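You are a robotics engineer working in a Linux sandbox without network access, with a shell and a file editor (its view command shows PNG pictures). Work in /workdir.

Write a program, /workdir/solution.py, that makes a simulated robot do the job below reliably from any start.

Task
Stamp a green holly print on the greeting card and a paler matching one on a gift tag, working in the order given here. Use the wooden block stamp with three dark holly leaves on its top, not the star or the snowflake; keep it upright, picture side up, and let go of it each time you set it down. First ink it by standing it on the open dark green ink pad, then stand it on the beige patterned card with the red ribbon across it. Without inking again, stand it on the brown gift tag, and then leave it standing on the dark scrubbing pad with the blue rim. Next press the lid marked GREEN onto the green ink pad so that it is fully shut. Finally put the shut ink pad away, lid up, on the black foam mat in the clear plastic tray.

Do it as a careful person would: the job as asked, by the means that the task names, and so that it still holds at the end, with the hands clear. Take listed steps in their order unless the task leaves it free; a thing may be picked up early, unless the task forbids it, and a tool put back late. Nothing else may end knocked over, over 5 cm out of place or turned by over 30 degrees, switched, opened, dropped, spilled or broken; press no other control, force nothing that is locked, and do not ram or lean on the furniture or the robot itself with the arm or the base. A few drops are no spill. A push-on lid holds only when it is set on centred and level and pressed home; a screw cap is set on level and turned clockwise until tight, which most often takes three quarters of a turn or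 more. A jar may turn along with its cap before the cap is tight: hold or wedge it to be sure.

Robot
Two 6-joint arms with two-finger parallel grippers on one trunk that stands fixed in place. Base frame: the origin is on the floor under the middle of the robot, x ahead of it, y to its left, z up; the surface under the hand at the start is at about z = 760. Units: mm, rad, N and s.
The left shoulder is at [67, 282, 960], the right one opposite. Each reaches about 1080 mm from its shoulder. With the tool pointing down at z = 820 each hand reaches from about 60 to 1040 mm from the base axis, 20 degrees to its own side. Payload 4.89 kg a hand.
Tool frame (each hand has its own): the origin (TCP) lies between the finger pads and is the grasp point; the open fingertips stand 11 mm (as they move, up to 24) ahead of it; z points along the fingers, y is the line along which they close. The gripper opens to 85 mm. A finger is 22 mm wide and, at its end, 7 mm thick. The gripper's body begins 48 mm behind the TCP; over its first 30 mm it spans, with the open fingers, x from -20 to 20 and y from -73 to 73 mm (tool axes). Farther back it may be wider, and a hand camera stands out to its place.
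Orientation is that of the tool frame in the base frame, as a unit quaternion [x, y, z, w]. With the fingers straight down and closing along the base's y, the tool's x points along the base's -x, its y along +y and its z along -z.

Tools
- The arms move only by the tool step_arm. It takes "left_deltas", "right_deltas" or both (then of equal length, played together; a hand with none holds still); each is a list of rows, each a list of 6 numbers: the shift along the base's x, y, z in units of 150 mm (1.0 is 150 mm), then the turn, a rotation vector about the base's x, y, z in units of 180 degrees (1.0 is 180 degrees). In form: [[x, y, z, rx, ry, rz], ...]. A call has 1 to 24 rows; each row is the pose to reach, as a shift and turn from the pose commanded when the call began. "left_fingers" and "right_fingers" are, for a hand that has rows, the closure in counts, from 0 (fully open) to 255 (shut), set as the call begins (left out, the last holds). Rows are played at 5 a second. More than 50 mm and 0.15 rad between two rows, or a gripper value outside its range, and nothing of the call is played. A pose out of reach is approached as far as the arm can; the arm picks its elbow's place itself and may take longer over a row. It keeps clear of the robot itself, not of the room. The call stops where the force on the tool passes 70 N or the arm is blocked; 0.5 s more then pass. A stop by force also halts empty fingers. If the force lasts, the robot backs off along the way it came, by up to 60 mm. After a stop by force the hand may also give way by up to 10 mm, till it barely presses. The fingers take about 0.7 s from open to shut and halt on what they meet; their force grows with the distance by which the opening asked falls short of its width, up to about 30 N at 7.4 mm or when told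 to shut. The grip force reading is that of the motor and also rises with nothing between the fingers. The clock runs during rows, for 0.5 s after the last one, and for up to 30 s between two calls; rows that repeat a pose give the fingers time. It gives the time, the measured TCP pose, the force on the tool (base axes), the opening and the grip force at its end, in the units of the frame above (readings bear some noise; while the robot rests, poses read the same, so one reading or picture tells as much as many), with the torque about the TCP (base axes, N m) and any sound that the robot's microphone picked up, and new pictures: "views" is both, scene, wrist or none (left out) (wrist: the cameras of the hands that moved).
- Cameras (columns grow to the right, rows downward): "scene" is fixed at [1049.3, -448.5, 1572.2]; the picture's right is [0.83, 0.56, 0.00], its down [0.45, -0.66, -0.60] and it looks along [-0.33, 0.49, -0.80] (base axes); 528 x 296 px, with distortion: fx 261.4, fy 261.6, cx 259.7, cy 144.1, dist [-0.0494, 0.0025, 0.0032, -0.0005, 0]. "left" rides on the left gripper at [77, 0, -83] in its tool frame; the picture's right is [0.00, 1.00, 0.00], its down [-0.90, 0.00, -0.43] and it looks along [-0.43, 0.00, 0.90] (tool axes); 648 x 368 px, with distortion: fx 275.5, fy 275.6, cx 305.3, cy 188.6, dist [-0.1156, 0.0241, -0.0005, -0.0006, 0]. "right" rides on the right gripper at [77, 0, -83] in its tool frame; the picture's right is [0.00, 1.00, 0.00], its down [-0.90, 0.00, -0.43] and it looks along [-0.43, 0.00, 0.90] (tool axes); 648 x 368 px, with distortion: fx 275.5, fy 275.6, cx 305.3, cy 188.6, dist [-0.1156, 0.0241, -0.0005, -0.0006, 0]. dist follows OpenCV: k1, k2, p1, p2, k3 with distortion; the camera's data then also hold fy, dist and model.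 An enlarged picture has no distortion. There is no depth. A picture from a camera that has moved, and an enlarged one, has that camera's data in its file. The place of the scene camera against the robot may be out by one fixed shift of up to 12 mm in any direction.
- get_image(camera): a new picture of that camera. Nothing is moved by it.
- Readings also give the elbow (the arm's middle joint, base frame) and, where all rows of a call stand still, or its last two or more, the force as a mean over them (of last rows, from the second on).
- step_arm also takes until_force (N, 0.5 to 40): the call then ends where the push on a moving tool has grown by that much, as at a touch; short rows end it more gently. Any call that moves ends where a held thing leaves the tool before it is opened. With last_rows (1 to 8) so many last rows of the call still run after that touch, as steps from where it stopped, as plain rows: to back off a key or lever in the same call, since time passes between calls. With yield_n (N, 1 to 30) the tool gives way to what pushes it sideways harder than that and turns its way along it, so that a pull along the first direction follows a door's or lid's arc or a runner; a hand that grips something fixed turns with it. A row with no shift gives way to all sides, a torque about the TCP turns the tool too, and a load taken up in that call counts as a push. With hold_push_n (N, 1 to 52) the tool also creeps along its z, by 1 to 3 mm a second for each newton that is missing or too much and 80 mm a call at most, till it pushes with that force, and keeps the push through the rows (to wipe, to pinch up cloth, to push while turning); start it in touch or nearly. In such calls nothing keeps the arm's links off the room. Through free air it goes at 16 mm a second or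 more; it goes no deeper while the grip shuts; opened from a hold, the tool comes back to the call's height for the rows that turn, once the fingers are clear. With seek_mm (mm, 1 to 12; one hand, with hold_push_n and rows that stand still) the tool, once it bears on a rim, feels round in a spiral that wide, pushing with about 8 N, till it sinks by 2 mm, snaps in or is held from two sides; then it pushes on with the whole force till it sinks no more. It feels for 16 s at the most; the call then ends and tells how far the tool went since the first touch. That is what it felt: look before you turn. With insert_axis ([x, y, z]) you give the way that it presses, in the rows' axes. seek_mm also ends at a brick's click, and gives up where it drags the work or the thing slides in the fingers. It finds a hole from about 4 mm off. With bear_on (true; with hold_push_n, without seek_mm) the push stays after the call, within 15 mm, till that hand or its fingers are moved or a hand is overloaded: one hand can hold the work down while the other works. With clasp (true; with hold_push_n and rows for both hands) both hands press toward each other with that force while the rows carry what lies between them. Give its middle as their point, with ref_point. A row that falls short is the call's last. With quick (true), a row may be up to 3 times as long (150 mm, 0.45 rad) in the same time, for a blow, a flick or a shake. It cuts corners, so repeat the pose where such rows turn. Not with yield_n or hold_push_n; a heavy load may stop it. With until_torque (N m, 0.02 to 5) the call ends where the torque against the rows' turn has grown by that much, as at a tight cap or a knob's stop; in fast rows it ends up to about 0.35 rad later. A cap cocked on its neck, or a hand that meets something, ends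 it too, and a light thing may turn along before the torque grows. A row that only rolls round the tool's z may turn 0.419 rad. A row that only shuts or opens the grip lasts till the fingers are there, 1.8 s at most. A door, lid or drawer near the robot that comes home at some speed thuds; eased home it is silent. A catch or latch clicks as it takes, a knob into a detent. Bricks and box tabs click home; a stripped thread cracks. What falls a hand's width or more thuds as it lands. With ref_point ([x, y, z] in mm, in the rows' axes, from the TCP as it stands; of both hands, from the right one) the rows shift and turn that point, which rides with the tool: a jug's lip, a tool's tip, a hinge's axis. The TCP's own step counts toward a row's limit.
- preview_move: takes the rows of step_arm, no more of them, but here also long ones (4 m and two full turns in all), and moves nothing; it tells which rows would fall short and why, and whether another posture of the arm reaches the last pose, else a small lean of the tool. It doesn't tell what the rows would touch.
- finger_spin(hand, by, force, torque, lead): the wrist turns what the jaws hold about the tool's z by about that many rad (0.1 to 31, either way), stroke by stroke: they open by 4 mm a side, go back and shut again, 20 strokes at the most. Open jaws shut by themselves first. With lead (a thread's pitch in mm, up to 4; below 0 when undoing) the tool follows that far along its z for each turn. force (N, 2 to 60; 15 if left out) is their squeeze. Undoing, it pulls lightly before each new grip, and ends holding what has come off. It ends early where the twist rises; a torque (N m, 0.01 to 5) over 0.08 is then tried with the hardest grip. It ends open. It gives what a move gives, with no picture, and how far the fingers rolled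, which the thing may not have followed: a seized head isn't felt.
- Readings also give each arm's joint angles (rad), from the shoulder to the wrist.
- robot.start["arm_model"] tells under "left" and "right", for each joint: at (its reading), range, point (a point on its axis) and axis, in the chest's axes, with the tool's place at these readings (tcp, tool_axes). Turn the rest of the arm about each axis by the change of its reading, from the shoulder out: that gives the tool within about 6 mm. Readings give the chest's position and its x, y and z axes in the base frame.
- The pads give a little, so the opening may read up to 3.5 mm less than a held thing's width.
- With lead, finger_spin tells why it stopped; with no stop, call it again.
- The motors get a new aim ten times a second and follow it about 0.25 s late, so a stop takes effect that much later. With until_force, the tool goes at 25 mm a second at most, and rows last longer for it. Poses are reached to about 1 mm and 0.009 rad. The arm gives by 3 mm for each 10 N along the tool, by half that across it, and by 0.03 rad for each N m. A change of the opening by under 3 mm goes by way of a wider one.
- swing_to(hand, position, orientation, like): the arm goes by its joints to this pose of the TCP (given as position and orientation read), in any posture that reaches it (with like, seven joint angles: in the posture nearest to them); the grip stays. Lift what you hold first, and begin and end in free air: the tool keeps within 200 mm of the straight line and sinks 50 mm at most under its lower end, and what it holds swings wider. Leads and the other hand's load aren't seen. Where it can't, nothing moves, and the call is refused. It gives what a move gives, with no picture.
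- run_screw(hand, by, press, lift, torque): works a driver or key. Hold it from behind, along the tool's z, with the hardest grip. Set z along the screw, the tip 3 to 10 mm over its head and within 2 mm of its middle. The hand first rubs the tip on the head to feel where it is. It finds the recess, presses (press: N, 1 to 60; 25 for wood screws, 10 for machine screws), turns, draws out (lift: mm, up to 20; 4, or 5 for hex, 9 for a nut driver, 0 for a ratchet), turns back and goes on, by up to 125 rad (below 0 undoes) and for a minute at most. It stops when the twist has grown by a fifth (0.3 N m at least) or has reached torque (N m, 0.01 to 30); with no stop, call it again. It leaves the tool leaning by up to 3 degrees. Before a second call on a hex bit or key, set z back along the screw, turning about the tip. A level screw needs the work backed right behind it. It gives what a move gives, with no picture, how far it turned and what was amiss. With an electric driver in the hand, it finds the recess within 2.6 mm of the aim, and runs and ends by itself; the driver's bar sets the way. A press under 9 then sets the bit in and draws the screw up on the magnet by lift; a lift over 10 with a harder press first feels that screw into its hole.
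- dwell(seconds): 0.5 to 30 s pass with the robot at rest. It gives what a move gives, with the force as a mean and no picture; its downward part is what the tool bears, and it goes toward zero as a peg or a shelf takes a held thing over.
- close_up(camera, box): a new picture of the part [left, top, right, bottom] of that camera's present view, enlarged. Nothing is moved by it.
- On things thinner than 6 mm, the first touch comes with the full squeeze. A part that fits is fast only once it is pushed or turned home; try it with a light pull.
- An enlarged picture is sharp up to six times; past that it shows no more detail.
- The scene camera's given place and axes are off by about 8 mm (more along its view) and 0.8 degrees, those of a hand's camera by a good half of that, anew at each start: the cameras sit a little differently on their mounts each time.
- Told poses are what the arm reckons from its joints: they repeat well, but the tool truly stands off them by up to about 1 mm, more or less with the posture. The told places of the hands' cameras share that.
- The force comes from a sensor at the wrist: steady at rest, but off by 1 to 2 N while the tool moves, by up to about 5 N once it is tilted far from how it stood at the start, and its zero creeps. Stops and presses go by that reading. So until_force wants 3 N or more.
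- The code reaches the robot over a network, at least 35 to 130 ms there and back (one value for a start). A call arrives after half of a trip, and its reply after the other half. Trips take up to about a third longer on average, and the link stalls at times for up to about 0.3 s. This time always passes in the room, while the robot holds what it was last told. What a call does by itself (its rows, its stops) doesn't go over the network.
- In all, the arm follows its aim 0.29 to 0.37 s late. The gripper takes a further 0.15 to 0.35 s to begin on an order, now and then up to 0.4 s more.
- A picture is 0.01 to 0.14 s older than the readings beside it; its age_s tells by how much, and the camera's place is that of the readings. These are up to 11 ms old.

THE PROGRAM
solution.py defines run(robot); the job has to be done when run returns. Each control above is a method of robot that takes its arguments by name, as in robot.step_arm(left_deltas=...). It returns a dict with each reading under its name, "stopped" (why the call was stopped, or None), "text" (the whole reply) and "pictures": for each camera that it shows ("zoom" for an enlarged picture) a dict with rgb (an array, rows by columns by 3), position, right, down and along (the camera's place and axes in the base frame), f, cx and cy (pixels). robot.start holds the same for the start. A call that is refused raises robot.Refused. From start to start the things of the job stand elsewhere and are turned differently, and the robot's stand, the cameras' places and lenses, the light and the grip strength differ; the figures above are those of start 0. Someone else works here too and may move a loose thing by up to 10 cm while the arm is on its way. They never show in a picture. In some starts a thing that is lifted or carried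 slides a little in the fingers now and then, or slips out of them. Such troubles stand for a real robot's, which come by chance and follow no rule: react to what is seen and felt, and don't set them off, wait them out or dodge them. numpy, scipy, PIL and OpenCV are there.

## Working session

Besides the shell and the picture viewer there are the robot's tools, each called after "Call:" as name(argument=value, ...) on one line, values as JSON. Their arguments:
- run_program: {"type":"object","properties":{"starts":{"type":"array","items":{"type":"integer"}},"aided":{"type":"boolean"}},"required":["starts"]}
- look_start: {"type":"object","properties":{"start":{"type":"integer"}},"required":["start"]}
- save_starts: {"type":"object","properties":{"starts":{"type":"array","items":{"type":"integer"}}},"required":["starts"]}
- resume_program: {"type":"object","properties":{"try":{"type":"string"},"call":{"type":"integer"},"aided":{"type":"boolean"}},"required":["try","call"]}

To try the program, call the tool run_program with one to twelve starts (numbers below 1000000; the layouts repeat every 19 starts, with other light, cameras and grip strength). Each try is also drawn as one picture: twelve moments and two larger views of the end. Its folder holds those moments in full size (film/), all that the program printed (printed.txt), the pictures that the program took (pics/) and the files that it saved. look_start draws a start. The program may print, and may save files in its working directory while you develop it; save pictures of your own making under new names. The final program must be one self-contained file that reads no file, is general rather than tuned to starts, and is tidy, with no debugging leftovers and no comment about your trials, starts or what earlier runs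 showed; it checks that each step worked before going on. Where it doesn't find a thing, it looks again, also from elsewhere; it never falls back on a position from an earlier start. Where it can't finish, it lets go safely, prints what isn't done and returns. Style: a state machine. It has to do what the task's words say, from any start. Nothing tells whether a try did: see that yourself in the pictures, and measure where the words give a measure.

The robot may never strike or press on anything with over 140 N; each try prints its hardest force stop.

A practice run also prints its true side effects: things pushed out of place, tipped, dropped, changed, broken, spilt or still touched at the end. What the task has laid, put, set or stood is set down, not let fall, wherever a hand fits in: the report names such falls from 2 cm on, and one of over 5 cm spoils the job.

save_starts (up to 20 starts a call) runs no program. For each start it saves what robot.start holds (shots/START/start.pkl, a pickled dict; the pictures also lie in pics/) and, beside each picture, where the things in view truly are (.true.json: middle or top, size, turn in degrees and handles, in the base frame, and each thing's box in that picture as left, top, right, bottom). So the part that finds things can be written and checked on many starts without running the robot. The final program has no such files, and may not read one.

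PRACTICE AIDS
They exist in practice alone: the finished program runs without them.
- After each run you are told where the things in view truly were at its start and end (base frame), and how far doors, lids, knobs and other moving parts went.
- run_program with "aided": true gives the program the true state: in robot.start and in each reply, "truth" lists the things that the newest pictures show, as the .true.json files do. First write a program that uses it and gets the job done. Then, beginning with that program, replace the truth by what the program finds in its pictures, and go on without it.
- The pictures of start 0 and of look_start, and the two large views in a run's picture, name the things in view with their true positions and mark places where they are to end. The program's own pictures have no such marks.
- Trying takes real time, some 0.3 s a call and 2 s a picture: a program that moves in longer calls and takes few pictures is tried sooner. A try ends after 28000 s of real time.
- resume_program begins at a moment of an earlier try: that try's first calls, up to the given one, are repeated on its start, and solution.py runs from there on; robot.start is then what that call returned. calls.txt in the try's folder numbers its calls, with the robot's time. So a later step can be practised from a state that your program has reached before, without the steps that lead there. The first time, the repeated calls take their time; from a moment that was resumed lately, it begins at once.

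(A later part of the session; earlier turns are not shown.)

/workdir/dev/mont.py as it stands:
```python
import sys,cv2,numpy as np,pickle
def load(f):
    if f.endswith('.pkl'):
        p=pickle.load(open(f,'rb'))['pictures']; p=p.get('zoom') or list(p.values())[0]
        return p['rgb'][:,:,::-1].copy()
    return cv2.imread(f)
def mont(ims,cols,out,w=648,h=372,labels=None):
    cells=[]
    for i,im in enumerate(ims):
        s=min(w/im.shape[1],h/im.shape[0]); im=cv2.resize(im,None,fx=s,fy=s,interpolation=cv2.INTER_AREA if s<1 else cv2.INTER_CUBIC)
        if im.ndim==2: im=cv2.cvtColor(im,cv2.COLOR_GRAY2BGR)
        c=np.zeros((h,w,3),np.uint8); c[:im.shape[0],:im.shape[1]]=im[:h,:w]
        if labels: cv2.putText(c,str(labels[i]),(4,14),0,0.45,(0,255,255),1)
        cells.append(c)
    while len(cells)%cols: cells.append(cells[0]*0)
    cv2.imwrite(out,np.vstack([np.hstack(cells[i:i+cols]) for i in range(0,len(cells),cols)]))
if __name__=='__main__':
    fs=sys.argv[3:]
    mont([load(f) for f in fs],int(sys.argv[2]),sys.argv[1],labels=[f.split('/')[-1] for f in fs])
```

View /workdir/view/a.png

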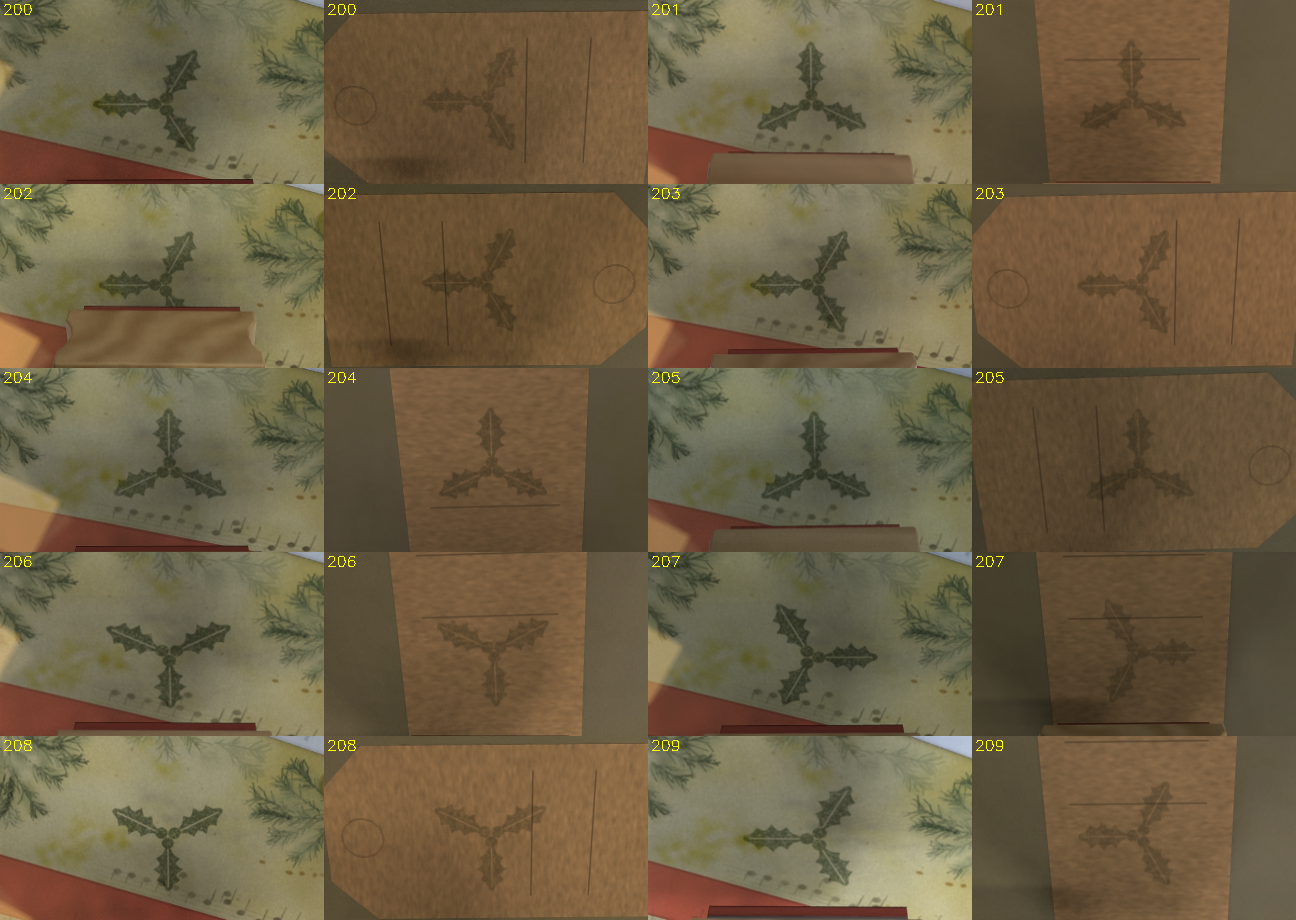

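Call:
run_program(starts=[210,211,212,213,214,215,216,217,218,219,220,221], aided=true)

```text
start 210: the program ran to its end; ended at 370 s after 357 calls; force stops 0; side effects: none; picture: runs/057_start210/film.png
truly, at the start (base frame, mm): holly stamp middle [572.0, 113.0, 772.0], turned 93.0 degrees; green ink pad middle [936.0, 176.0, 768.0], turned 40.0 degrees; acetate card front middle [895.0, -82.0, 761.0], turned -137.0 degrees; kraft gift tag middle [732.0, -10.0, 760.0], turned 77.0 degrees; stamp scrubbing pad middle [562.0, 11.0, 767.0], turned -178.0 degrees; black foam stamping mat middle [855.0, -285.0, 770.0], turned -103.0 degrees; cream gift tag middle [585.0, -140.0, 760.0], turned 7.0 degrees; scalloped stamp block middle [430.0, -150.0, 772.0], turned -90.0 degrees; pearl sticker sheet middle [749.0, -158.0, 760.0], turned -100.0 degrees; gem sticker sheet middle [735.0, -88.0, 760.0], turned -72.0 degrees; felt ink blender middle [582.0, 350.0, 793.0], turned -90.0 degrees; gold border sticker middle [753.0, -84.0, 761.0], turned -72.0 degrees; white card blank middle [603.0, -385.0, 760.0], turned 1.0 degrees; star stamp middle [450.0, 250.0, 772.0], turned -90.0 degrees; snowflake stamp middle [450.0, 350.0, 772.0], turned -90.0 degrees; eraser middle [580.0, 440.0, 766.0], turned -70.0 degrees
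truly, at the end (base frame, mm): holly stamp middle [561.0, 11.0, 787.0], turned -178.0 degrees; green ink pad middle [854.0, -284.0, 784.0], turned -13.0 degrees; acetate card front middle [895.0, -82.0, 761.0], turned -137.0 degrees; kraft gift tag middle [732.0, -10.0, 760.0], turned 78.0 degrees; stamp scrubbing pad middle [562.0, 11.0, 767.0], turned -178.0 degrees; black foam stamping mat middle [855.0, -285.0, 770.0], turned -103.0 degrees; green ink pad lid middle [854.0, -284.0, 789.0], turned -13.0 degrees; clear plastic tray middle [870.0, -288.0, 775.0], turned -104.0 degrees; red pearl sticker middle [767.0, -183.0, 762.0], turned -90.0 degrees; red pearl sticker middle [768.0, -172.0, 762.0], turned -90.0 degrees; red pearl sticker middle [771.0, -162.0, 762.0], turned -90.0 degrees; red pearl sticker middle [773.0, -151.0, 762.0], turned -90.0 degrees; red pearl sticker middle [774.0, -141.0, 762.0], turned -90.0 degrees; pearl sticker sheet middle [750.0, -158.0, 760.0], turned -100.0 degrees; seal press lever middle [902.0, -505.0, 830.0], turned to 24.0 degrees (shut 24.0, open 0.0); red pearl sticker middle [776.0, -130.0, 762.0], turned -90.0 degrees
truly, parts that move: stamping platform lid turns from 0 (shut) to 115 (open) degrees: -0.2 at the start, -0.2 to -0.2 on the way, -0.2 at the end; stamp cleaner pump slides from 0 (shut) to 6 (open) mm: -0 at the start, -0 to -0 on the way, -0 at the end; embossing machine crank turns from 0 (shut) to 360 (open) degrees: 0 at the start, 0 to 0 on the way, 0 at the end; seal press lever turns from 24 (shut) to 0 (open) degrees: 24 at the start, 24 to 24 on the way, 24 at the end

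start 211: the program ran to its end; ended at 358 s after 333 calls; force stops 0; side effects: none; picture: runs/057_start211/film.png
truly, at the start (base frame, mm): holly stamp middle [742.0, 306.0, 772.0], turned 120.0 degrees; green ink pad middle [897.0, 201.0, 768.0], turned 89.0 degrees; acetate card front middle [845.0, -32.0, 761.0], turned -137.0 degrees; kraft gift tag middle [516.0, 201.0, 760.0], turned -82.0 degrees; stamp scrubbing pad middle [594.0, 92.0, 767.0], turned 8.0 degrees; black foam stamping mat middle [805.0, -235.0, 770.0], turned -103.0 degrees; felt ink blender middle [532.0, 400.0, 793.0], turned -90.0 degrees; eraser middle [530.0, 490.0, 766.0], turned -70.0 degrees; snowflake stamp middle [400.0, 400.0, 772.0], turned -90.0 degrees; stamping platform lid middle [680.0, 440.0, 780.0], turned to -0.2 degrees (shut 0.0, open 115.0); greeting cling stamp middle [675.0, 440.0, 775.0], turned -90.0 degrees; star stamp middle [400.0, 300.0, 772.0], turned -90.0 degrees; stamping platform middle [680.0, 440.0, 772.0], turned -90.0 degrees; pearl sticker sheet middle [699.0, -108.0, 760.0], turned -100.0 degrees; cream gift tag middle [535.0, -90.0, 760.0], turned 7.0 degrees; gem sticker sheet middle [685.0, -38.0, 760.0], turned -72.0 degrees
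truly, at the end (base frame, mm): holly stamp middle [595.0, 92.0, 787.0], turned -173.0 degrees; green ink pad middle [805.0, -235.0, 784.0], turned -14.0 degrees; acetate card front middle [846.0, -30.0, 761.0], turned -137.0 degrees; kraft gift tag middle [517.0, 201.0, 760.0], turned -82.0 degrees; stamp scrubbing pad middle [594.0, 92.0, 767.0], turned 8.0 degrees; black foam stamping mat middle [805.0, -235.0, 770.0], turned -103.0 degrees; green ink pad lid middle [805.0, -235.0, 789.0], turned 166.0 degrees; clear plastic tray middle [820.0, -238.0, 775.0], turned -104.0 degrees; red pearl sticker middle [717.0, -133.0, 762.0], turned -90.0 degrees; red pearl sticker middle [719.0, -122.0, 762.0], turned -90.0 degrees; red pearl sticker middle [721.0, -112.0, 762.0], turned -90.0 degrees; red pearl sticker middle [723.0, -101.0, 762.0], turned -90.0 degrees; red pearl sticker middle [725.0, -90.0, 762.0], turned -90.0 degrees; pearl sticker sheet middle [700.0, -108.0, 760.0], turned -100.0 degrees; seal press lever middle [852.0, -455.0, 830.0], turned to 24.0 degrees (shut 24.0, open 0.0); red pearl sticker middle [726.0, -80.0, 762.0], turned -90.0 degrees
truly, parts that move: stamping platform lid turns from 0 (shut) to 115 (open) degrees: -0.2 at the start, -0.2 to -0.2 on the way, -0.2 at the end; stamp cleaner pump slides from 0 (shut) to 6 (open) mm: -0 at the start, -0 to -0 on the way, -0 at the end; seal press lever turns from 24 (shut) to 0 (open) degrees: 24 at the start, 24 to 24 on the way, 24 at the end

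start 212: the program ran to its end; ended at 363 s after 349 calls; force stops 0; side effects: none; picture: runs/057_start212/film.png
truly, at the start (base frame, mm): holly stamp middle [731.0, 241.0, 772.0], turned 7.0 degrees; green ink pad middle [913.0, 200.0, 768.0], turned -13.0 degrees; acetate card front middle [895.0, -82.0, 761.0], turned -137.0 degrees; kraft gift tag middle [725.0, 49.0, 760.0], turned 134.0 degrees; stamp scrubbing pad middle [561.0, 22.0, 767.0], turned -172.0 degrees; black foam stamping mat middle [855.0, -285.0, 770.0], turned -103.0 degrees; felt ink blender middle [582.0, 350.0, 793.0], turned -90.0 degrees; stamping platform lid middle [730.0, 390.0, 780.0], turned to -0.2 degrees (shut 0.0, open 115.0); greeting cling stamp middle [725.0, 390.0, 775.0], turned -90.0 degrees; eraser middle [580.0, 440.0, 766.0], turned -70.0 degrees; stamping platform middle [730.0, 390.0, 772.0], turned -90.0 degrees; snowflake stamp middle [450.0, 350.0, 772.0], turned -90.0 degrees; star stamp middle [450.0, 250.0, 772.0], turned -90.0 degrees; scalloped stamp block middle [430.0, -150.0, 772.0], turned -90.0 degrees; square stamp block middle [690.0, 165.0, 766.0], turned -99.0 degrees; cream gift tag middle [585.0, -140.0, 760.0], turned 7.0 degrees
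truly, at the end (base frame, mm): holly stamp middle [561.0, 23.0, 787.0], turned 7.0 degrees; green ink pad middle [855.0, -285.0, 784.0], turned -14.0 degrees; acetate card front middle [895.0, -82.0, 761.0], turned -137.0 degrees; kraft gift tag middle [726.0, 49.0, 760.0], turned 134.0 degrees; stamp scrubbing pad middle [561.0, 22.0, 767.0], turned -172.0 degrees; black foam stamping mat middle [855.0, -285.0, 770.0], turned -103.0 degrees; green ink pad lid middle [855.0, -285.0, 789.0], turned -13.0 degrees; clear plastic tray middle [870.0, -288.0, 775.0], turned -104.0 degrees; red pearl sticker middle [766.0, -183.0, 762.0], turned -90.0 degrees; red pearl sticker middle [768.0, -173.0, 762.0], turned -90.0 degrees; red pearl sticker middle [771.0, -162.0, 762.0], turned -90.0 degrees; red pearl sticker middle [772.0, -151.0, 762.0], turned -90.0 degrees; red pearl sticker middle [774.0, -141.0, 762.0], turned -90.0 degrees; pearl sticker sheet middle [749.0, -158.0, 760.0], turned -100.0 degrees; seal press lever middle [902.0, -505.0, 830.0], turned to 24.0 degrees (shut 24.0, open 0.0); red pearl sticker middle [776.0, -130.0, 762.0], turned -90.0 degrees
truly, parts that move: stamping platform lid turns from 0 (shut) to 115 (open) degrees: -0.2 at the start, -0.2 to -0.2 on the way, -0.2 at the end; embossing machine crank turns from 0 (shut) to 360 (open) degrees: 0 at the start, 0 to 0 on the way, 0 at the end; stamp cleaner pump slides from 0 (shut) to 6 (open) mm: -0 at the start, -0 to -0 on the way, -0 at the end; seal press lever turns from 24 (shut) to 0 (open) degrees: 24 at the start, 24 to 24 on the way, 24 at the end

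start 213: the program ran to its end; ended at 356 s after 343 calls; force stops 0; side effects: none; picture: runs/057_start213/film.png
truly, at the start (base frame, mm): holly stamp middle [838.0, 318.0, 772.0], turned 0.0 degrees; green ink pad middle [920.0, 220.0, 768.0], turned -90.0 degrees; acetate card front middle [895.0, -32.0, 761.0], turned -137.0 degrees; kraft gift tag middle [636.0, 120.0, 760.0], turned -104.0 degrees; stamp scrubbing pad middle [563.0, 7.0, 767.0], turned 179.0 degrees; black foam stamping mat middle [855.0, -235.0, 770.0], turned -103.0 degrees; felt ink blender middle [582.0, 400.0, 793.0], turned -90.0 degrees; stamping platform lid middle [730.0, 440.0, 780.0], turned to -0.2 degrees (shut 0.0, open 115.0); greeting cling stamp middle [725.0, 440.0, 775.0], turned -90.0 degrees; eraser middle [580.0, 490.0, 766.0], turned -70.0 degrees; snowflake stamp middle [450.0, 400.0, 772.0], turned -90.0 degrees; stamping platform middle [730.0, 440.0, 772.0], turned -90.0 degrees; star stamp middle [450.0, 300.0, 772.0], turned -90.0 degrees; square stamp block middle [690.0, 215.0, 766.0], turned -99.0 degrees; cream gift tag middle [585.0, -90.0, 760.0], turned 7.0 degrees; scalloped stamp block middle [430.0, -100.0, 772.0], turned -90.0 degrees
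truly, at the end (base frame, mm): holly stamp middle [562.0, 7.0, 787.0], turned 88.0 degrees; green ink pad middle [855.0, -234.0, 784.0], turned -14.0 degrees; acetate card front middle [895.0, -31.0, 761.0], turned -137.0 degrees; kraft gift tag middle [635.0, 120.0, 760.0], turned -104.0 degrees; stamp scrubbing pad middle [563.0, 7.0, 767.0], turned 179.0 degrees; black foam stamping mat middle [855.0, -235.0, 770.0], turned -103.0 degrees; green ink pad lid middle [855.0, -234.0, 789.0], turned -13.0 degrees; clear plastic tray middle [870.0, -238.0, 775.0], turned -104.0 degrees; red pearl sticker middle [767.0, -133.0, 762.0], turned -90.0 degrees; red pearl sticker middle [769.0, -122.0, 762.0], turned -90.0 degrees; red pearl sticker middle [771.0, -112.0, 762.0], turned -90.0 degrees; red pearl sticker middle [773.0, -101.0, 762.0], turned -90.0 degrees; red pearl sticker middle [774.0, -90.0, 762.0], turned -90.0 degrees; pearl sticker sheet middle [750.0, -108.0, 760.0], turned -100.0 degrees; seal press lever middle [902.0, -455.0, 830.0], turned to 24.0 degrees (shut 24.0, open 0.0); red pearl sticker middle [776.0, -80.0, 762.0], turned -90.0 degrees
truly, parts that move: stamping platform lid turns from 0 (shut) to 115 (open) degrees: -0.2 at the start, -0.2 to -0.2 on the way, -0.2 at the end; embossing machine crank turns from 0 (shut) to 360 (open) degrees: 0 at the start, 0 to 0 on the way, 0 at the end; stamp cleaner pump slides from 0 (shut) to 6 (open) mm: -0 at the start, -0 to -0 on the way, -0 at the end; heat tool switch slides from 0 (shut) to 8 (open) mm: 0 at the start, 0 to 0 on the way, 0 at the end; seal press lever turns from 24 (shut) to 0 (open) degrees: 24 at the start, 24 to 24 on the way, 24 at the end

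start 214: the program ran to its end; ended at 388 s after 365 calls; force stops 0; side effects: none; picture: runs/057_start214/film.png
truly, at the start (base frame, mm): holly stamp middle [641.0, 241.0, 772.0], turned 107.0 degrees; green ink pad middle [916.0, 194.0, 768.0], turned -53.0 degrees; acetate card front middle [895.0, -82.0, 761.0], turned -137.0 degrees; kraft gift tag middle [573.0, 147.0, 760.0], turned 19.0 degrees; stamp scrubbing pad middle [569.0, -11.0, 767.0], turned -74.0 degrees; black foam stamping mat middle [855.0, -285.0, 770.0], turned -103.0 degrees; felt ink blender middle [582.0, 350.0, 793.0], turned -90.0 degrees; stamping platform lid middle [730.0, 390.0, 780.0], turned to -0.2 degrees (shut 0.0, open 115.0); greeting cling stamp middle [725.0, 390.0, 775.0], turned -90.0 degrees; eraser middle [580.0, 440.0, 766.0], turned -70.0 degrees; cream gift tag middle [585.0, -140.0, 760.0], turned 7.0 degrees; stamping platform middle [730.0, 390.0, 772.0], turned -90.0 degrees; scalloped stamp block middle [430.0, -150.0, 772.0], turned -90.0 degrees; snowflake stamp middle [450.0, 350.0, 772.0], turned -90.0 degrees; star stamp middle [450.0, 250.0, 772.0], turned -90.0 degrees; square stamp block middle [690.0, 165.0, 766.0], turned -99.0 degrees
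truly, at the end (base frame, mm): holly stamp middle [569.0, -11.0, 787.0], turned 15.0 degrees; green ink pad middle [854.0, -285.0, 784.0], turned -13.0 degrees; acetate card front middle [895.0, -81.0, 761.0], turned -137.0 degrees; kraft gift tag middle [572.0, 147.0, 760.0], turned 18.0 degrees; stamp scrubbing pad middle [569.0, -11.0, 767.0], turned -74.0 degrees; black foam stamping mat middle [855.0, -285.0, 770.0], turned -103.0 degrees; green ink pad lid middle [854.0, -285.0, 789.0], turned -13.0 degrees; clear plastic tray middle [870.0, -288.0, 775.0], turned -104.0 degrees; red pearl sticker middle [767.0, -183.0, 762.0], turned -90.0 degrees; red pearl sticker middle [769.0, -172.0, 762.0], turned -90.0 degrees; red pearl sticker middle [771.0, -162.0, 762.0], turned -90.0 degrees; red pearl sticker middle [773.0, -151.0, 762.0], turned -90.0 degrees; red pearl sticker middle [774.0, -140.0, 762.0], turned -90.0 degrees; pearl sticker sheet middle [750.0, -158.0, 760.0], turned -100.0 degrees; seal press lever middle [902.0, -505.0, 830.0], turned to 24.0 degrees (shut 24.0, open 0.0); red pearl sticker middle [776.0, -130.0, 762.0], turned -90.0 degrees
truly, parts that move: stamping platform lid turns from 0 (shut) to 115 (open) degrees: -0.2 at the start, -0.2 to -0.2 on the way, -0.2 at the end; embossing machine crank turns from 0 (shut) to 360 (open) degrees: 0 at the start, 0 to 0 on the way, 0 at the end; stamp cleaner pump slides from 0 (shut) to 6 (open) mm: -0 at the start, -0 to -0 on the way, -0 at the end; seal press lever turns from 24 (shut) to 0 (open) degrees: 24 at the start, 24 to 24 on the way, 24 at the end
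Setback: the holly stamp is no longer where it was

start 215: the program ran to its end; ended at 353 s after 372 calls; force stops 0; side effects: none; picture: runs/057_start215/film.png
truly, at the start (base frame, mm): holly stamp middle [794.0, 319.0, 772.0], turned 42.0 degrees; green ink pad middle [943.0, 233.0, 768.0], turned -29.0 degrees; acetate card front middle [895.0, -32.0, 761.0], turned -137.0 degrees; kraft gift tag middle [720.0, 80.0, 760.0], turned 0.0 degrees; stamp scrubbing pad middle [641.0, 53.0, 767.0], turned 96.0 degrees; black foam stamping mat middle [855.0, -235.0, 770.0], turned -103.0 degrees; cream gift tag middle [585.0, -90.0, 760.0], turned 7.0 degrees; scalloped stamp block middle [430.0, -100.0, 772.0], turned -90.0 degrees; felt ink blender middle [582.0, 400.0, 793.0], turned -90.0 degrees; star stamp middle [450.0, 300.0, 772.0], turned -90.0 degrees; snowflake stamp middle [450.0, 400.0, 772.0], turned -90.0 degrees; white card blank middle [603.0, -335.0, 760.0], turned 1.0 degrees; eraser middle [580.0, 490.0, 766.0], turned -70.0 degrees; square stamp block middle [690.0, 215.0, 766.0], turned -99.0 degrees; pearl sticker sheet middle [749.0, -108.0, 760.0], turned -100.0 degrees; stamping platform lid middle [730.0, 440.0, 780.0], turned to -0.2 degrees (shut 0.0, open 115.0)
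truly, at the end (base frame, mm): holly stamp middle [640.0, 53.0, 787.0], turned 96.0 degrees; green ink pad middle [855.0, -235.0, 784.0], turned -13.0 degrees; acetate card front middle [896.0, -30.0, 761.0], turned -137.0 degrees; kraft gift tag middle [720.0, 81.0, 760.0], turned 0.0 degrees; stamp scrubbing pad middle [641.0, 53.0, 767.0], turned 96.0 degrees; black foam stamping mat middle [855.0, -235.0, 770.0], turned -103.0 degrees; green ink pad lid middle [855.0, -235.0, 789.0], turned -13.0 degrees; clear plastic tray middle [870.0, -238.0, 775.0], turned -104.0 degrees; red pearl sticker middle [767.0, -133.0, 762.0], turned -90.0 degrees; red pearl sticker middle [769.0, -122.0, 762.0], turned -90.0 degrees; red pearl sticker middle [771.0, -112.0, 762.0], turned -90.0 degrees; red pearl sticker middle [773.0, -101.0, 762.0], turned -90.0 degrees; red pearl sticker middle [774.0, -90.0, 762.0], turned -90.0 degrees; pearl sticker sheet middle [750.0, -108.0, 760.0], turned -100.0 degrees; seal press lever middle [902.0, -455.0, 830.0], turned to 24.0 degrees (shut 24.0, open 0.0); red pearl sticker middle [776.0, -80.0, 762.0], turned -90.0 degrees
truly, parts that move: stamping platform lid turns from 0 (shut) to 115 (open) degrees: -0.2 at the start, -0.2 to -0.2 on the way, -0.2 at the end; stamp cleaner pump slides from 0 (shut) to 6 (open) mm: -0 at the start, -0 to -0 on the way, -0 at the end; seal press lever turns from 24 (shut) to 0 (open) degrees: 24 at the start, 24 to 24 on the way, 24 at the end
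Setback: the holly stamp is no longer where it was

start 216: the program ran to its end; ended at 387 s after 343 calls; force stops 0; side effects: none; picture: runs/057_start216/film.png
truly, at the start (base frame, mm): holly stamp middle [522.0, 203.0, 772.0], turned 6.0 degrees; green ink pad middle [893.0, 166.0, 768.0], turned -2.0 degrees; acetate card front middle [845.0, -82.0, 761.0], turned -137.0 degrees; kraft gift tag middle [670.0, 30.0, 760.0], turned 0.0 degrees; stamp scrubbing pad middle [553.0, -6.0, 767.0], turned -156.0 degrees; black foam stamping mat middle [805.0, -285.0, 770.0], turned -103.0 degrees; felt ink blender middle [532.0, 350.0, 793.0], turned -90.0 degrees; star stamp middle [400.0, 250.0, 772.0], turned -90.0 degrees; stamping platform lid middle [680.0, 390.0, 780.0], turned to -0.2 degrees (shut 0.0, open 115.0); pearl sticker sheet middle [699.0, -158.0, 760.0], turned -100.0 degrees; snowflake stamp middle [400.0, 350.0, 772.0], turned -90.0 degrees; greeting cling stamp middle [675.0, 390.0, 775.0], turned -90.0 degrees; eraser middle [530.0, 440.0, 766.0], turned -70.0 degrees; square stamp block middle [640.0, 165.0, 766.0], turned -99.0 degrees; stamping platform middle [680.0, 390.0, 772.0], turned -90.0 degrees; gem sticker sheet middle [685.0, -88.0, 760.0], turned -72.0 degrees
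truly, at the end (base frame, mm): holly stamp middle [553.0, -5.0, 787.0], turned 23.0 degrees; green ink pad middle [805.0, -284.0, 784.0], turned -13.0 degrees; acetate card front middle [844.0, -82.0, 761.0], turned -137.0 degrees; kraft gift tag middle [670.0, 29.0, 760.0], turned 1.0 degrees; stamp scrubbing pad middle [553.0, -6.0, 767.0], turned -156.0 degrees; black foam stamping mat middle [805.0, -285.0, 770.0], turned -103.0 degrees; green ink pad lid middle [805.0, -284.0, 789.0], turned -13.0 degrees; clear plastic tray middle [820.0, -288.0, 775.0], turned -104.0 degrees; red pearl sticker middle [716.0, -183.0, 762.0], turned -90.0 degrees; red pearl sticker middle [718.0, -173.0, 762.0], turned -90.0 degrees; red pearl sticker middle [721.0, -162.0, 762.0], turned -90.0 degrees; red pearl sticker middle [722.0, -152.0, 762.0], turned -90.0 degrees; red pearl sticker middle [724.0, -141.0, 762.0], turned -90.0 degrees; pearl sticker sheet middle [699.0, -158.0, 760.0], turned -100.0 degrees; seal press lever middle [852.0, -505.0, 830.0], turned to 24.0 degrees (shut 24.0, open 0.0); red pearl sticker middle [726.0, -130.0, 762.0], turned -90.0 degrees
truly, parts that move: stamping platform lid turns from 0 (shut) to 115 (open) degrees: -0.2 at the start, -0.2 to -0.2 on the way, -0.2 at the end; stamp cleaner pump slides from 0 (shut) to 6 (open) mm: -0 at the start, -0 to -0 on the way, -0 at the end; embossing machine crank turns from 0 (shut) to 360 (open) degrees: 0 at the start, 0 to 0 on the way, 0 at the end; seal press lever turns from 24 (shut) to 0 (open) degrees: 24 at the start, 24 to 24 on the way, 24 at the end

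start 217: the program ran to its end; ended at 364 s after 338 calls; force stops 0; side effects: none; picture: runs/057_start217/film.png
truly, at the start (base frame, mm): holly stamp middle [562.0, 208.0, 772.0], turned 21.0 degrees; green ink pad middle [840.0, 185.0, 768.0], turned -97.0 degrees; acetate card front middle [845.0, -82.0, 761.0], turned -137.0 degrees; kraft gift tag middle [670.0, 30.0, 760.0], turned 0.0 degrees; stamp scrubbing pad middle [530.0, 20.0, 767.0], turned -55.0 degrees; black foam stamping mat middle [805.0, -285.0, 770.0], turned -103.0 degrees; felt ink blender middle [532.0, 350.0, 793.0], turned -90.0 degrees; pearl sticker sheet middle [699.0, -158.0, 760.0], turned -100.0 degrees; square stamp block middle [640.0, 165.0, 766.0], turned -99.0 degrees; gem sticker sheet middle [685.0, -88.0, 760.0], turned -72.0 degrees; gold border sticker middle [703.0, -84.0, 761.0], turned -72.0 degrees; cream gift tag middle [535.0, -140.0, 760.0], turned 7.0 degrees; star stamp middle [400.0, 250.0, 772.0], turned -90.0 degrees; clear plastic tray middle [820.0, -288.0, 775.0], turned -104.0 degrees; stamping platform lid middle [680.0, 390.0, 780.0], turned to -0.2 degrees (shut 0.0, open 115.0); greeting cling stamp middle [675.0, 390.0, 775.0], turned -90.0 degrees
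truly, at the end (base frame, mm): holly stamp middle [529.0, 20.0, 787.0], turned 35.0 degrees; green ink pad middle [804.0, -283.0, 784.0], turned -11.0 degrees; acetate card front middle [845.0, -81.0, 761.0], turned -137.0 degrees; kraft gift tag middle [670.0, 31.0, 760.0], turned 0.0 degrees; stamp scrubbing pad middle [530.0, 20.0, 767.0], turned -55.0 degrees; black foam stamping mat middle [805.0, -285.0, 770.0], turned -103.0 degrees; green ink pad lid middle [804.0, -283.0, 789.0], turned -12.0 degrees; clear plastic tray middle [820.0, -288.0, 775.0], turned -104.0 degrees; red pearl sticker middle [717.0, -183.0, 762.0], turned -90.0 degrees; red pearl sticker middle [718.0, -172.0, 762.0], turned -90.0 degrees; red pearl sticker middle [721.0, -162.0, 762.0], turned -90.0 degrees; red pearl sticker middle [723.0, -151.0, 762.0], turned -90.0 degrees; red pearl sticker middle [724.0, -140.0, 762.0], turned -90.0 degrees; pearl sticker sheet middle [700.0, -158.0, 760.0], turned -100.0 degrees; red pearl sticker middle [726.0, -130.0, 762.0], turned -90.0 degrees; seal press lever middle [852.0, -505.0, 830.0], turned to 24.0 degrees (shut 24.0, open 0.0)
truly, parts that move: stamping platform lid turns from 0 (shut) to 115 (open) degrees: -0.2 at the start, -0.2 to -0.2 on the way, -0.2 at the end; stamp cleaner pump slides from 0 (shut) to 6 (open) mm: -0 at the start, -0 to -0 on the way, -0 at the end; embossing machine crank turns from 0 (shut) to 360 (open) degrees: 0 at the start, 0 to 0 on the way, 0 at the end; seal press lever turns from 24 (shut) to 0 (open) degrees: 24 at the start, 24 to 24 on the way, 24 at the end

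start 218: the program ran to its end; ended at 368 s after 356 calls; force stops 0; side effects: none; picture: runs/057_start218/film.png
truly, at the start (base frame, mm): holly stamp middle [755.0, 46.0, 772.0], turned 28.0 degrees; green ink pad middle [915.0, 160.0, 768.0], turned 161.0 degrees; acetate card front middle [895.0, -82.0, 761.0], turned -137.0 degrees; kraft gift tag middle [658.0, -166.0, 760.0], turned -10.0 degrees; stamp scrubbing pad middle [644.0, 28.0, 767.0], turned 90.0 degrees; black foam stamping mat middle [855.0, -285.0, 770.0], turned -103.0 degrees; white card blank middle [603.0, -385.0, 760.0], turned 1.0 degrees; felt ink blender middle [582.0, 350.0, 793.0], turned -90.0 degrees; pearl sticker sheet middle [749.0, -158.0, 760.0], turned -100.0 degrees; cream gift tag middle [585.0, -140.0, 760.0], turned 7.0 degrees; stamping platform lid middle [730.0, 390.0, 780.0], turned to -0.2 degrees (shut 0.0, open 115.0); greeting cling stamp middle [725.0, 390.0, 775.0], turned -90.0 degrees; black fine liner middle [693.0, -498.0, 766.0], turned -177.0 degrees; clear plastic tray middle [870.0, -288.0, 775.0], turned -104.0 degrees; stamping platform middle [730.0, 390.0, 772.0], turned -90.0 degrees; square stamp block middle [690.0, 165.0, 766.0], turned -99.0 degrees
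truly, at the end (base frame, mm): holly stamp middle [643.0, 28.0, 787.0], turned -1.0 degrees; green ink pad middle [855.0, -284.0, 784.0], turned 167.0 degrees; acetate card front middle [895.0, -81.0, 761.0], turned -137.0 degrees; kraft gift tag middle [658.0, -166.0, 760.0], turned -10.0 degrees; stamp scrubbing pad middle [644.0, 28.0, 767.0], turned 90.0 degrees; black foam stamping mat middle [855.0, -285.0, 770.0], turned -103.0 degrees; green ink pad lid middle [855.0, -284.0, 789.0], turned -13.0 degrees; clear plastic tray middle [870.0, -288.0, 775.0], turned -104.0 degrees; red pearl sticker middle [767.0, -183.0, 762.0], turned -90.0 degrees; red pearl sticker middle [768.0, -172.0, 762.0], turned -90.0 degrees; red pearl sticker middle [771.0, -162.0, 762.0], turned -90.0 degrees; red pearl sticker middle [773.0, -151.0, 762.0], turned -90.0 degrees; red pearl sticker middle [774.0, -140.0, 762.0], turned -90.0 degrees; pearl sticker sheet middle [749.0, -158.0, 760.0], turned -100.0 degrees; seal press lever middle [902.0, -505.0, 830.0], turned to 24.0 degrees (shut 24.0, open 0.0); red pearl sticker middle [776.0, -130.0, 762.0], turned -90.0 degrees
truly, parts that move: stamping platform lid turns from 0 (shut) to 115 (open) degrees: -0.2 at the start, -0.2 to -0.2 on the way, -0.2 at the end; embossing machine crank turns from 0 (shut) to 360 (open) degrees: 0 at the start, 0 to 0 on the way, 0 at the end; stamp cleaner pump slides from 0 (shut) to 6 (open) mm: -0 at the start, -0 to -0 on the way, -0 at the end; seal press lever turns from 24 (shut) to 0 (open) degrees: 24 at the start, 24 to 24 on the way, 24 at the end

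start 219: the program ran to its end; ended at 372 s after 347 calls; force stops 0; side effects: none; picture: runs/057_start219/film.png
truly, at the start (base frame, mm): holly stamp middle [615.0, 263.0, 772.0], turned 57.0 degrees; green ink pad middle [900.0, 156.0, 768.0], turned -111.0 degrees; acetate card front middle [895.0, -82.0, 761.0], turned -137.0 degrees; kraft gift tag middle [670.0, 65.0, 760.0], turned 178.0 degrees; stamp scrubbing pad middle [560.0, 71.0, 767.0], turned 61.0 degrees; black foam stamping mat middle [855.0, -285.0, 770.0], turned -103.0 degrees; felt ink blender middle [582.0, 350.0, 793.0], turned -90.0 degrees; pearl sticker sheet middle [749.0, -158.0, 760.0], turned -100.0 degrees; cream gift tag middle [585.0, -140.0, 760.0], turned 7.0 degrees; gem sticker sheet middle [735.0, -88.0, 760.0], turned -72.0 degrees; gold border sticker middle [753.0, -84.0, 761.0], turned -72.0 degrees; snowflake stamp middle [450.0, 350.0, 772.0], turned -90.0 degrees; eraser middle [580.0, 440.0, 766.0], turned -70.0 degrees; star stamp middle [450.0, 250.0, 772.0], turned -90.0 degrees; white card blank middle [603.0, -385.0, 760.0], turned 1.0 degrees; clear plastic tray middle [870.0, -288.0, 775.0], turned -104.0 degrees
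truly, at the end (base frame, mm): holly stamp middle [560.0, 72.0, 787.0], turned -29.0 degrees; green ink pad middle [854.0, -284.0, 784.0], turned 166.0 degrees; acetate card front middle [895.0, -82.0, 761.0], turned -137.0 degrees; kraft gift tag middle [670.0, 64.0, 760.0], turned 179.0 degrees; stamp scrubbing pad middle [560.0, 71.0, 767.0], turned 61.0 degrees; black foam stamping mat middle [855.0, -285.0, 770.0], turned -103.0 degrees; green ink pad lid middle [854.0, -284.0, 789.0], turned -14.0 degrees; clear plastic tray middle [870.0, -288.0, 775.0], turned -104.0 degrees; red pearl sticker middle [767.0, -183.0, 762.0], turned -90.0 degrees; red pearl sticker middle [768.0, -172.0, 762.0], turned -90.0 degrees; red pearl sticker middle [771.0, -162.0, 762.0], turned -90.0 degrees; red pearl sticker middle [773.0, -151.0, 762.0], turned -90.0 degrees; red pearl sticker middle [774.0, -140.0, 762.0], turned -90.0 degrees; pearl sticker sheet middle [750.0, -158.0, 760.0], turned -100.0 degrees; seal press lever middle [902.0, -505.0, 830.0], turned to 24.0 degrees (shut 24.0, open 0.0); red pearl sticker middle [776.0, -130.0, 762.0], turned -90.0 degrees
truly, parts that move: stamping platform lid turns from 0 (shut) to 115 (open) degrees: -0.2 at the start, -0.2 to -0.2 on the way, -0.2 at the end; embossing machine crank turns from 0 (shut) to 360 (open) degrees: 0 at the start, 0 to 0 on the way, 0 at the end; stamp cleaner pump slides from 0 (shut) to 6 (open) mm: -0 at the start, -0 to -0 on the way, -0 at the end; seal press lever turns from 24 (shut) to 0 (open) degrees: 24 at the start, 24 to 24 on the way, 24 at the end

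start 220: the program ran to its end; ended at 404 s after 409 calls; force stops 0; side effects: none; picture: runs/057_start220/film.png
truly, at the start (base frame, mm): holly stamp middle [511.0, 170.0, 772.0], turned 163.0 degrees; green ink pad middle [863.0, 157.0, 768.0], turned -132.0 degrees; acetate card front middle [845.0, -82.0, 761.0], turned -137.0 degrees; kraft gift tag middle [674.0, 8.0, 760.0], turned -145.0 degrees; stamp scrubbing pad middle [539.0, 41.0, 767.0], turned 178.0 degrees; black foam stamping mat middle [805.0, -285.0, 770.0], turned -103.0 degrees; felt ink blender middle [532.0, 350.0, 793.0], turned -90.0 degrees; snowflake stamp middle [400.0, 350.0, 772.0], turned -90.0 degrees; star stamp middle [400.0, 250.0, 772.0], turned -90.0 degrees; eraser middle [530.0, 440.0, 766.0], turned -70.0 degrees; pearl sticker sheet middle [699.0, -158.0, 760.0], turned -100.0 degrees; stamping platform lid middle [680.0, 390.0, 780.0], turned to -0.2 degrees (shut 0.0, open 115.0); greeting cling stamp middle [675.0, 390.0, 775.0], turned -90.0 degrees; stamping platform middle [680.0, 390.0, 772.0], turned -90.0 degrees; square stamp block middle [640.0, 165.0, 766.0], turned -99.0 degrees; clear plastic tray middle [820.0, -288.0, 775.0], turned -104.0 degrees
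truly, at the end (base frame, mm): holly stamp middle [538.0, 41.0, 787.0], turned -93.0 degrees; green ink pad middle [803.0, -285.0, 784.0], turned 164.0 degrees; acetate card front middle [845.0, -82.0, 761.0], turned -137.0 degrees; kraft gift tag middle [673.0, 8.0, 760.0], turned -144.0 degrees; stamp scrubbing pad middle [539.0, 41.0, 767.0], turned 178.0 degrees; black foam stamping mat middle [805.0, -285.0, 770.0], turned -103.0 degrees; green ink pad lid middle [803.0, -285.0, 789.0], turned -15.0 degrees; clear plastic tray middle [820.0, -288.0, 775.0], turned -104.0 degrees; red pearl sticker middle [717.0, -183.0, 762.0], turned -90.0 degrees; red pearl sticker middle [718.0, -173.0, 762.0], turned -90.0 degrees; red pearl sticker middle [721.0, -162.0, 762.0], turned -90.0 degrees; red pearl sticker middle [723.0, -152.0, 762.0], turned -90.0 degrees; red pearl sticker middle [724.0, -141.0, 762.0], turned -90.0 degrees; pearl sticker sheet middle [700.0, -158.0, 760.0], turned -100.0 degrees; seal press lever middle [852.0, -505.0, 830.0], turned to 24.0 degrees (shut 24.0, open 0.0); red pearl sticker middle [726.0, -130.0, 762.0], turned -90.0 degrees
truly, parts that move: stamping platform lid turns from 0 (shut) to 115 (open) degrees: -0.2 at the start, -0.2 to -0.2 on the way, -0.2 at the end; stamp cleaner pump slides from 0 (shut) to 6 (open) mm: -0 at the start, -0 to -0 on the way, -0 at the end; embossing machine crank turns from 0 (shut) to 360 (open) degrees: 0 at the start, 0 to 0 on the way, 0 at the end; seal press lever turns from 24 (shut) to 0 (open) degrees: 24 at the start, 24 to 24 on the way, 24 at the end
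Setback: the green lid slipped out of the fingers
Setback: the lid cannot be gripped squarely where it lies

start 221: the program ran to its end; ended at 353 s after 338 calls; force stops 0; side effects: none; picture: runs/057_start221/film.png
truly, at the start (base frame, mm): holly stamp middle [732.0, 248.0, 772.0], turned -100.0 degrees; green ink pad middle [870.0, 170.0, 768.0], turned -90.0 degrees; acetate card front middle [845.0, -82.0, 761.0], turned -137.0 degrees; kraft gift tag middle [670.0, 30.0, 760.0], turned 0.0 degrees; stamp scrubbing pad middle [583.0, -6.0, 767.0], turned -96.0 degrees; black foam stamping mat middle [805.0, -285.0, 770.0], turned -103.0 degrees; clear plastic tray middle [820.0, -288.0, 775.0], turned -104.0 degrees; felt ink blender middle [532.0, 350.0, 793.0], turned -90.0 degrees; pearl sticker sheet middle [699.0, -158.0, 760.0], turned -100.0 degrees; white card blank middle [553.0, -385.0, 760.0], turned 1.0 degrees; red fine liner middle [680.0, -503.0, 766.0], turned -175.0 degrees; star stamp middle [400.0, 250.0, 772.0], turned -90.0 degrees; seal press lever middle [852.0, -505.0, 830.0], turned to 24.0 degrees (shut 24.0, open 0.0); black fine liner middle [643.0, -498.0, 766.0], turned -177.0 degrees; gem sticker sheet middle [685.0, -88.0, 760.0], turned -72.0 degrees; gold border sticker middle [703.0, -84.0, 761.0], turned -72.0 degrees
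truly, at the end (base frame, mm): holly stamp middle [582.0, -6.0, 787.0], turned -6.0 degrees; green ink pad middle [806.0, -284.0, 784.0], turned -13.0 degrees; acetate card front middle [845.0, -81.0, 761.0], turned -137.0 degrees; kraft gift tag middle [670.0, 31.0, 760.0], turned 0.0 degrees; stamp scrubbing pad middle [583.0, -6.0, 767.0], turned -96.0 degrees; black foam stamping mat middle [805.0, -285.0, 770.0], turned -103.0 degrees; green ink pad lid middle [806.0, -284.0, 789.0], turned -13.0 degrees; clear plastic tray middle [820.0, -288.0, 775.0], turned -104.0 degrees; red pearl sticker middle [717.0, -183.0, 762.0], turned -90.0 degrees; red pearl sticker middle [718.0, -172.0, 762.0], turned -90.0 degrees; red pearl sticker middle [721.0, -162.0, 762.0], turned -90.0 degrees; red pearl sticker middle [723.0, -151.0, 762.0], turned -90.0 degrees; red pearl sticker middle [724.0, -140.0, 762.0], turned -90.0 degrees; pearl sticker sheet middle [700.0, -158.0, 760.0], turned -100.0 degrees; seal press lever middle [852.0, -505.0, 830.0], turned to 24.0 degrees (shut 24.0, open 0.0); red pearl sticker middle [726.0, -130.0, 762.0], turned -90.0 degrees
truly, parts that move: seal press lever turns from 24 (shut) to 0 (open) degrees: 24 at the start, 24 to 24 on the way, 24 at the end; stamping platform lid turns from 0 (shut) to 115 (open) degrees: -0.2 at the start, -0.2 to -0.2 on the way, -0.2 at the end; embossing machine crank turns from 0 (shut) to 360 (open) degrees: 0 at the start, 0 to 0 on the way, 0 at the end
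```

```bash
cd /workdir; python3 dev/sum.py 057 | cut -c1-260
```

```text
057_start210 bear 10 11 11 11 14 | print [52, 19] | touch ['1.51 err [0.14 0.51]'] snap ["{'snap'} 0.20"] [] | lean 0,12,12,0,12,0,0, room ['80'] tips 0.5 7.1 8.3
    err 143:hold holly sta 2.26 -1.22 0.9;
057_start211 bear 11 12 11 9 13 | print [44, 18] | touch ['1.91 err [0.46 1.15]'] snap ["{'snap'} 0.80"] [] | lean 0,0,0,0,0,0,0, room ['80'] tips 0.8 7.5 8.6
    low 113:still card 0.39;
057_start212 bear 10 11 11 10 12 | print [51, 24] | touch ['1.91 err [-0.20 0.60]'] snap ["{'snap'} 0.11"] [] | lean 0,12,12,0,6,0,0, room ['81'] tips -0.1 7.2 8.4
057_start213 bear 11 12 11 9 12 | print [44, 20] | touch ['1.06 err [0.15 0.26]'] snap ["{'snap'} -0.14"] [] | lean 0,6,6,0,0,0,0, room ['81'] tips -0.0 7.7 7.9
    slides [('146', '0.60 5.57 0.49', '0.96'), ('235', '0.25 4.54 -0.18', '0.97')]
057_start214 bear 12 11 11 9 12 | print [37, 22] | touch ['1.40 err [0.14 -0.73]'] snap ["{'snap'} 0.20"] [] | lean 0,0,12,12,0,6,0,0, room ['80'] tips 0.8 7.3 8.2
    low 37:still holly sta -0.14;
    err 37:still holly sta 95.2 4.71 4.9;
    37 !! Setback: the holly stamp is no longer where it was
057_start215 bear 10 12 11 12 12 | print [57, 18] | touch ['1.40 err [0.18 -0.35]'] snap ["{'snap'} 0.20"] [] | lean 0,0,6,6,0,12,0,0, room ['80'] tips 0.3 7.3 8.4
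    low 38:still holly sta -0.17;
    err 38:still holly sta 87.1 26.9 -3.6;
    slides [('84', '0.28 -1.24 0.58', '0.95')]
    38 !! Setback: the holly stamp is no longer where it was
057_start216 bear 11 11 11 9 13 | print [44, 20] | touch ['1.50 err [0.46 -0.30]'] snap ["{'snap'} 0.10"] [] | lean 0,0,0,0,0,0,0, room ['80'] tips 0.4 7.4 7.6
    low 118:still card 0.35; 312:spot shut ink  0.60;
    slides [('49', '-0.21 5.65 -1.15', '0.98'), ('116', '0.28 3.87 -0.56', '0.97'), ('144', '1.00 8.65 -1.90', '0.94')]
    304   not seen shut ink pad
057_start217 bear 11 11 11 9 13 | print [46, 21] | touch ['1.60 err [0.17 0.14]'] snap ["{'snap'} 0.20"] [] | lean 0,0,0,0,0,0,0, room ['80'] tips 0.1 7.6 7.6
    low 116:still card 0.39;
057_start218 bear 12 10 10 10 13 | print [45, 21] | touch ['1.39 err [-0.74 -0.62]'] snap ["{'snap'} -0.19"] [] | lean 0,12,12,0,6,0,0, room ['81'] tips 0.5 7.5 7.7
    slides [('49', '-0.22 5.87 -0.31', '0.93')]
    85   not seen gift tag
057_start219 bear 10 11 11 10 13 | print [46, 19] | touch ['1.70 err [-0.08 1.11]'] snap ["{'snap'} 0.40"] [] | lean 0,12,12,0,0,0,0, room ['81'] tips 0.3 7.1 8.2
057_start220 bear 11 12 11 10 12 | print [52, 25] | touch ['1.42 err [0.18 -0.81]'] snap ["{'snap'} 0.12"] [] | lean 0,0,0,0,0,0,0,0,0, room ['80', '80'] tips 0.5 0.4 -0.0 7.3 8.1
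    low 116:still card 0.45;
    slides [('299', '-0.03 5.59 0.40', '0.96')]
    224 !! Setback: the green lid slipped out of the fingers
    232 !! Setback: the lid cannot be gripped squarely where it lies
057_start221 bear 11 11 12 11 12 | print [56, 17] | touch ['1.70 err [0.68 0.28]'] snap ["{'snap'} 0.30"] [] | lean 0,0,0,0,0,0,0, room ['80'] tips 0.4 6.8 7.6
```

```bash
cd /workdir && grep -v "^[0-9]*     \. " runs/057_start216/log.txt | grep -v azimuth | awk '$1>=280 && $1<=322' | cut -c1-190; python3 dev/rp.py 057_start216 2 303 304 311 312 2>&1 | tail -3
```

```text
297 mount [8.36 1.29 4.20 -0.23 -0.15 -0.27] [('shut ', 2, 0.82, 'err [-0.45 -0.33] -0.4'), ('foam ', 3, 0.78, 'err [-0.65 0.19] -0.4'), ('card', 3, 0.9, 'err [0.62 -0.39] 0.0'), ('gift ', 2
297 prepare put the ink pad on the foam mat
301   spot foam mat [804.6 -285.2 776.0] 166.62 q 0.83 shown 1.00 dz -0.93 tilt 0.00 err [-0.38 -0.19] -0.4
304   not seen shut ink pad
308   spot shut ink pad [534.6 170.1 779.3] -26.44 q 0.84 shown 1.00 dz -0.43 tilt 0.00 err [-0.43 -0.94] -0.4
312   spot shut ink pad [534.5 170.7 779.3] -26.38 q 0.60 shown 1.00 dz 0.31 tilt 0.00 err [-0.50 -0.28] -0.4
312 pick put the ink pad on the foam mat
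314 put the ink pad on the foam mat lean 0 yaws -26.38 -13.38
318   still shut ink pad [-0.08 0.07 -0.00] q 0.90 shown 1.00 tilt 0.00 err [-0.58 -0.21] -0.4
319   straddle 7.58
322   hold shut ink pad q 0.90 vs centred [-0.03 -0.09 0.17] err [-0.50 -0.10] -0.5
    def at(L,call): return [m for m in L if m['call']==call][0]
                           ~~~~~~~~~~~~~~~~~~~~~~~~~~~~~~~~~^^^
IndexError: list index out of range
```

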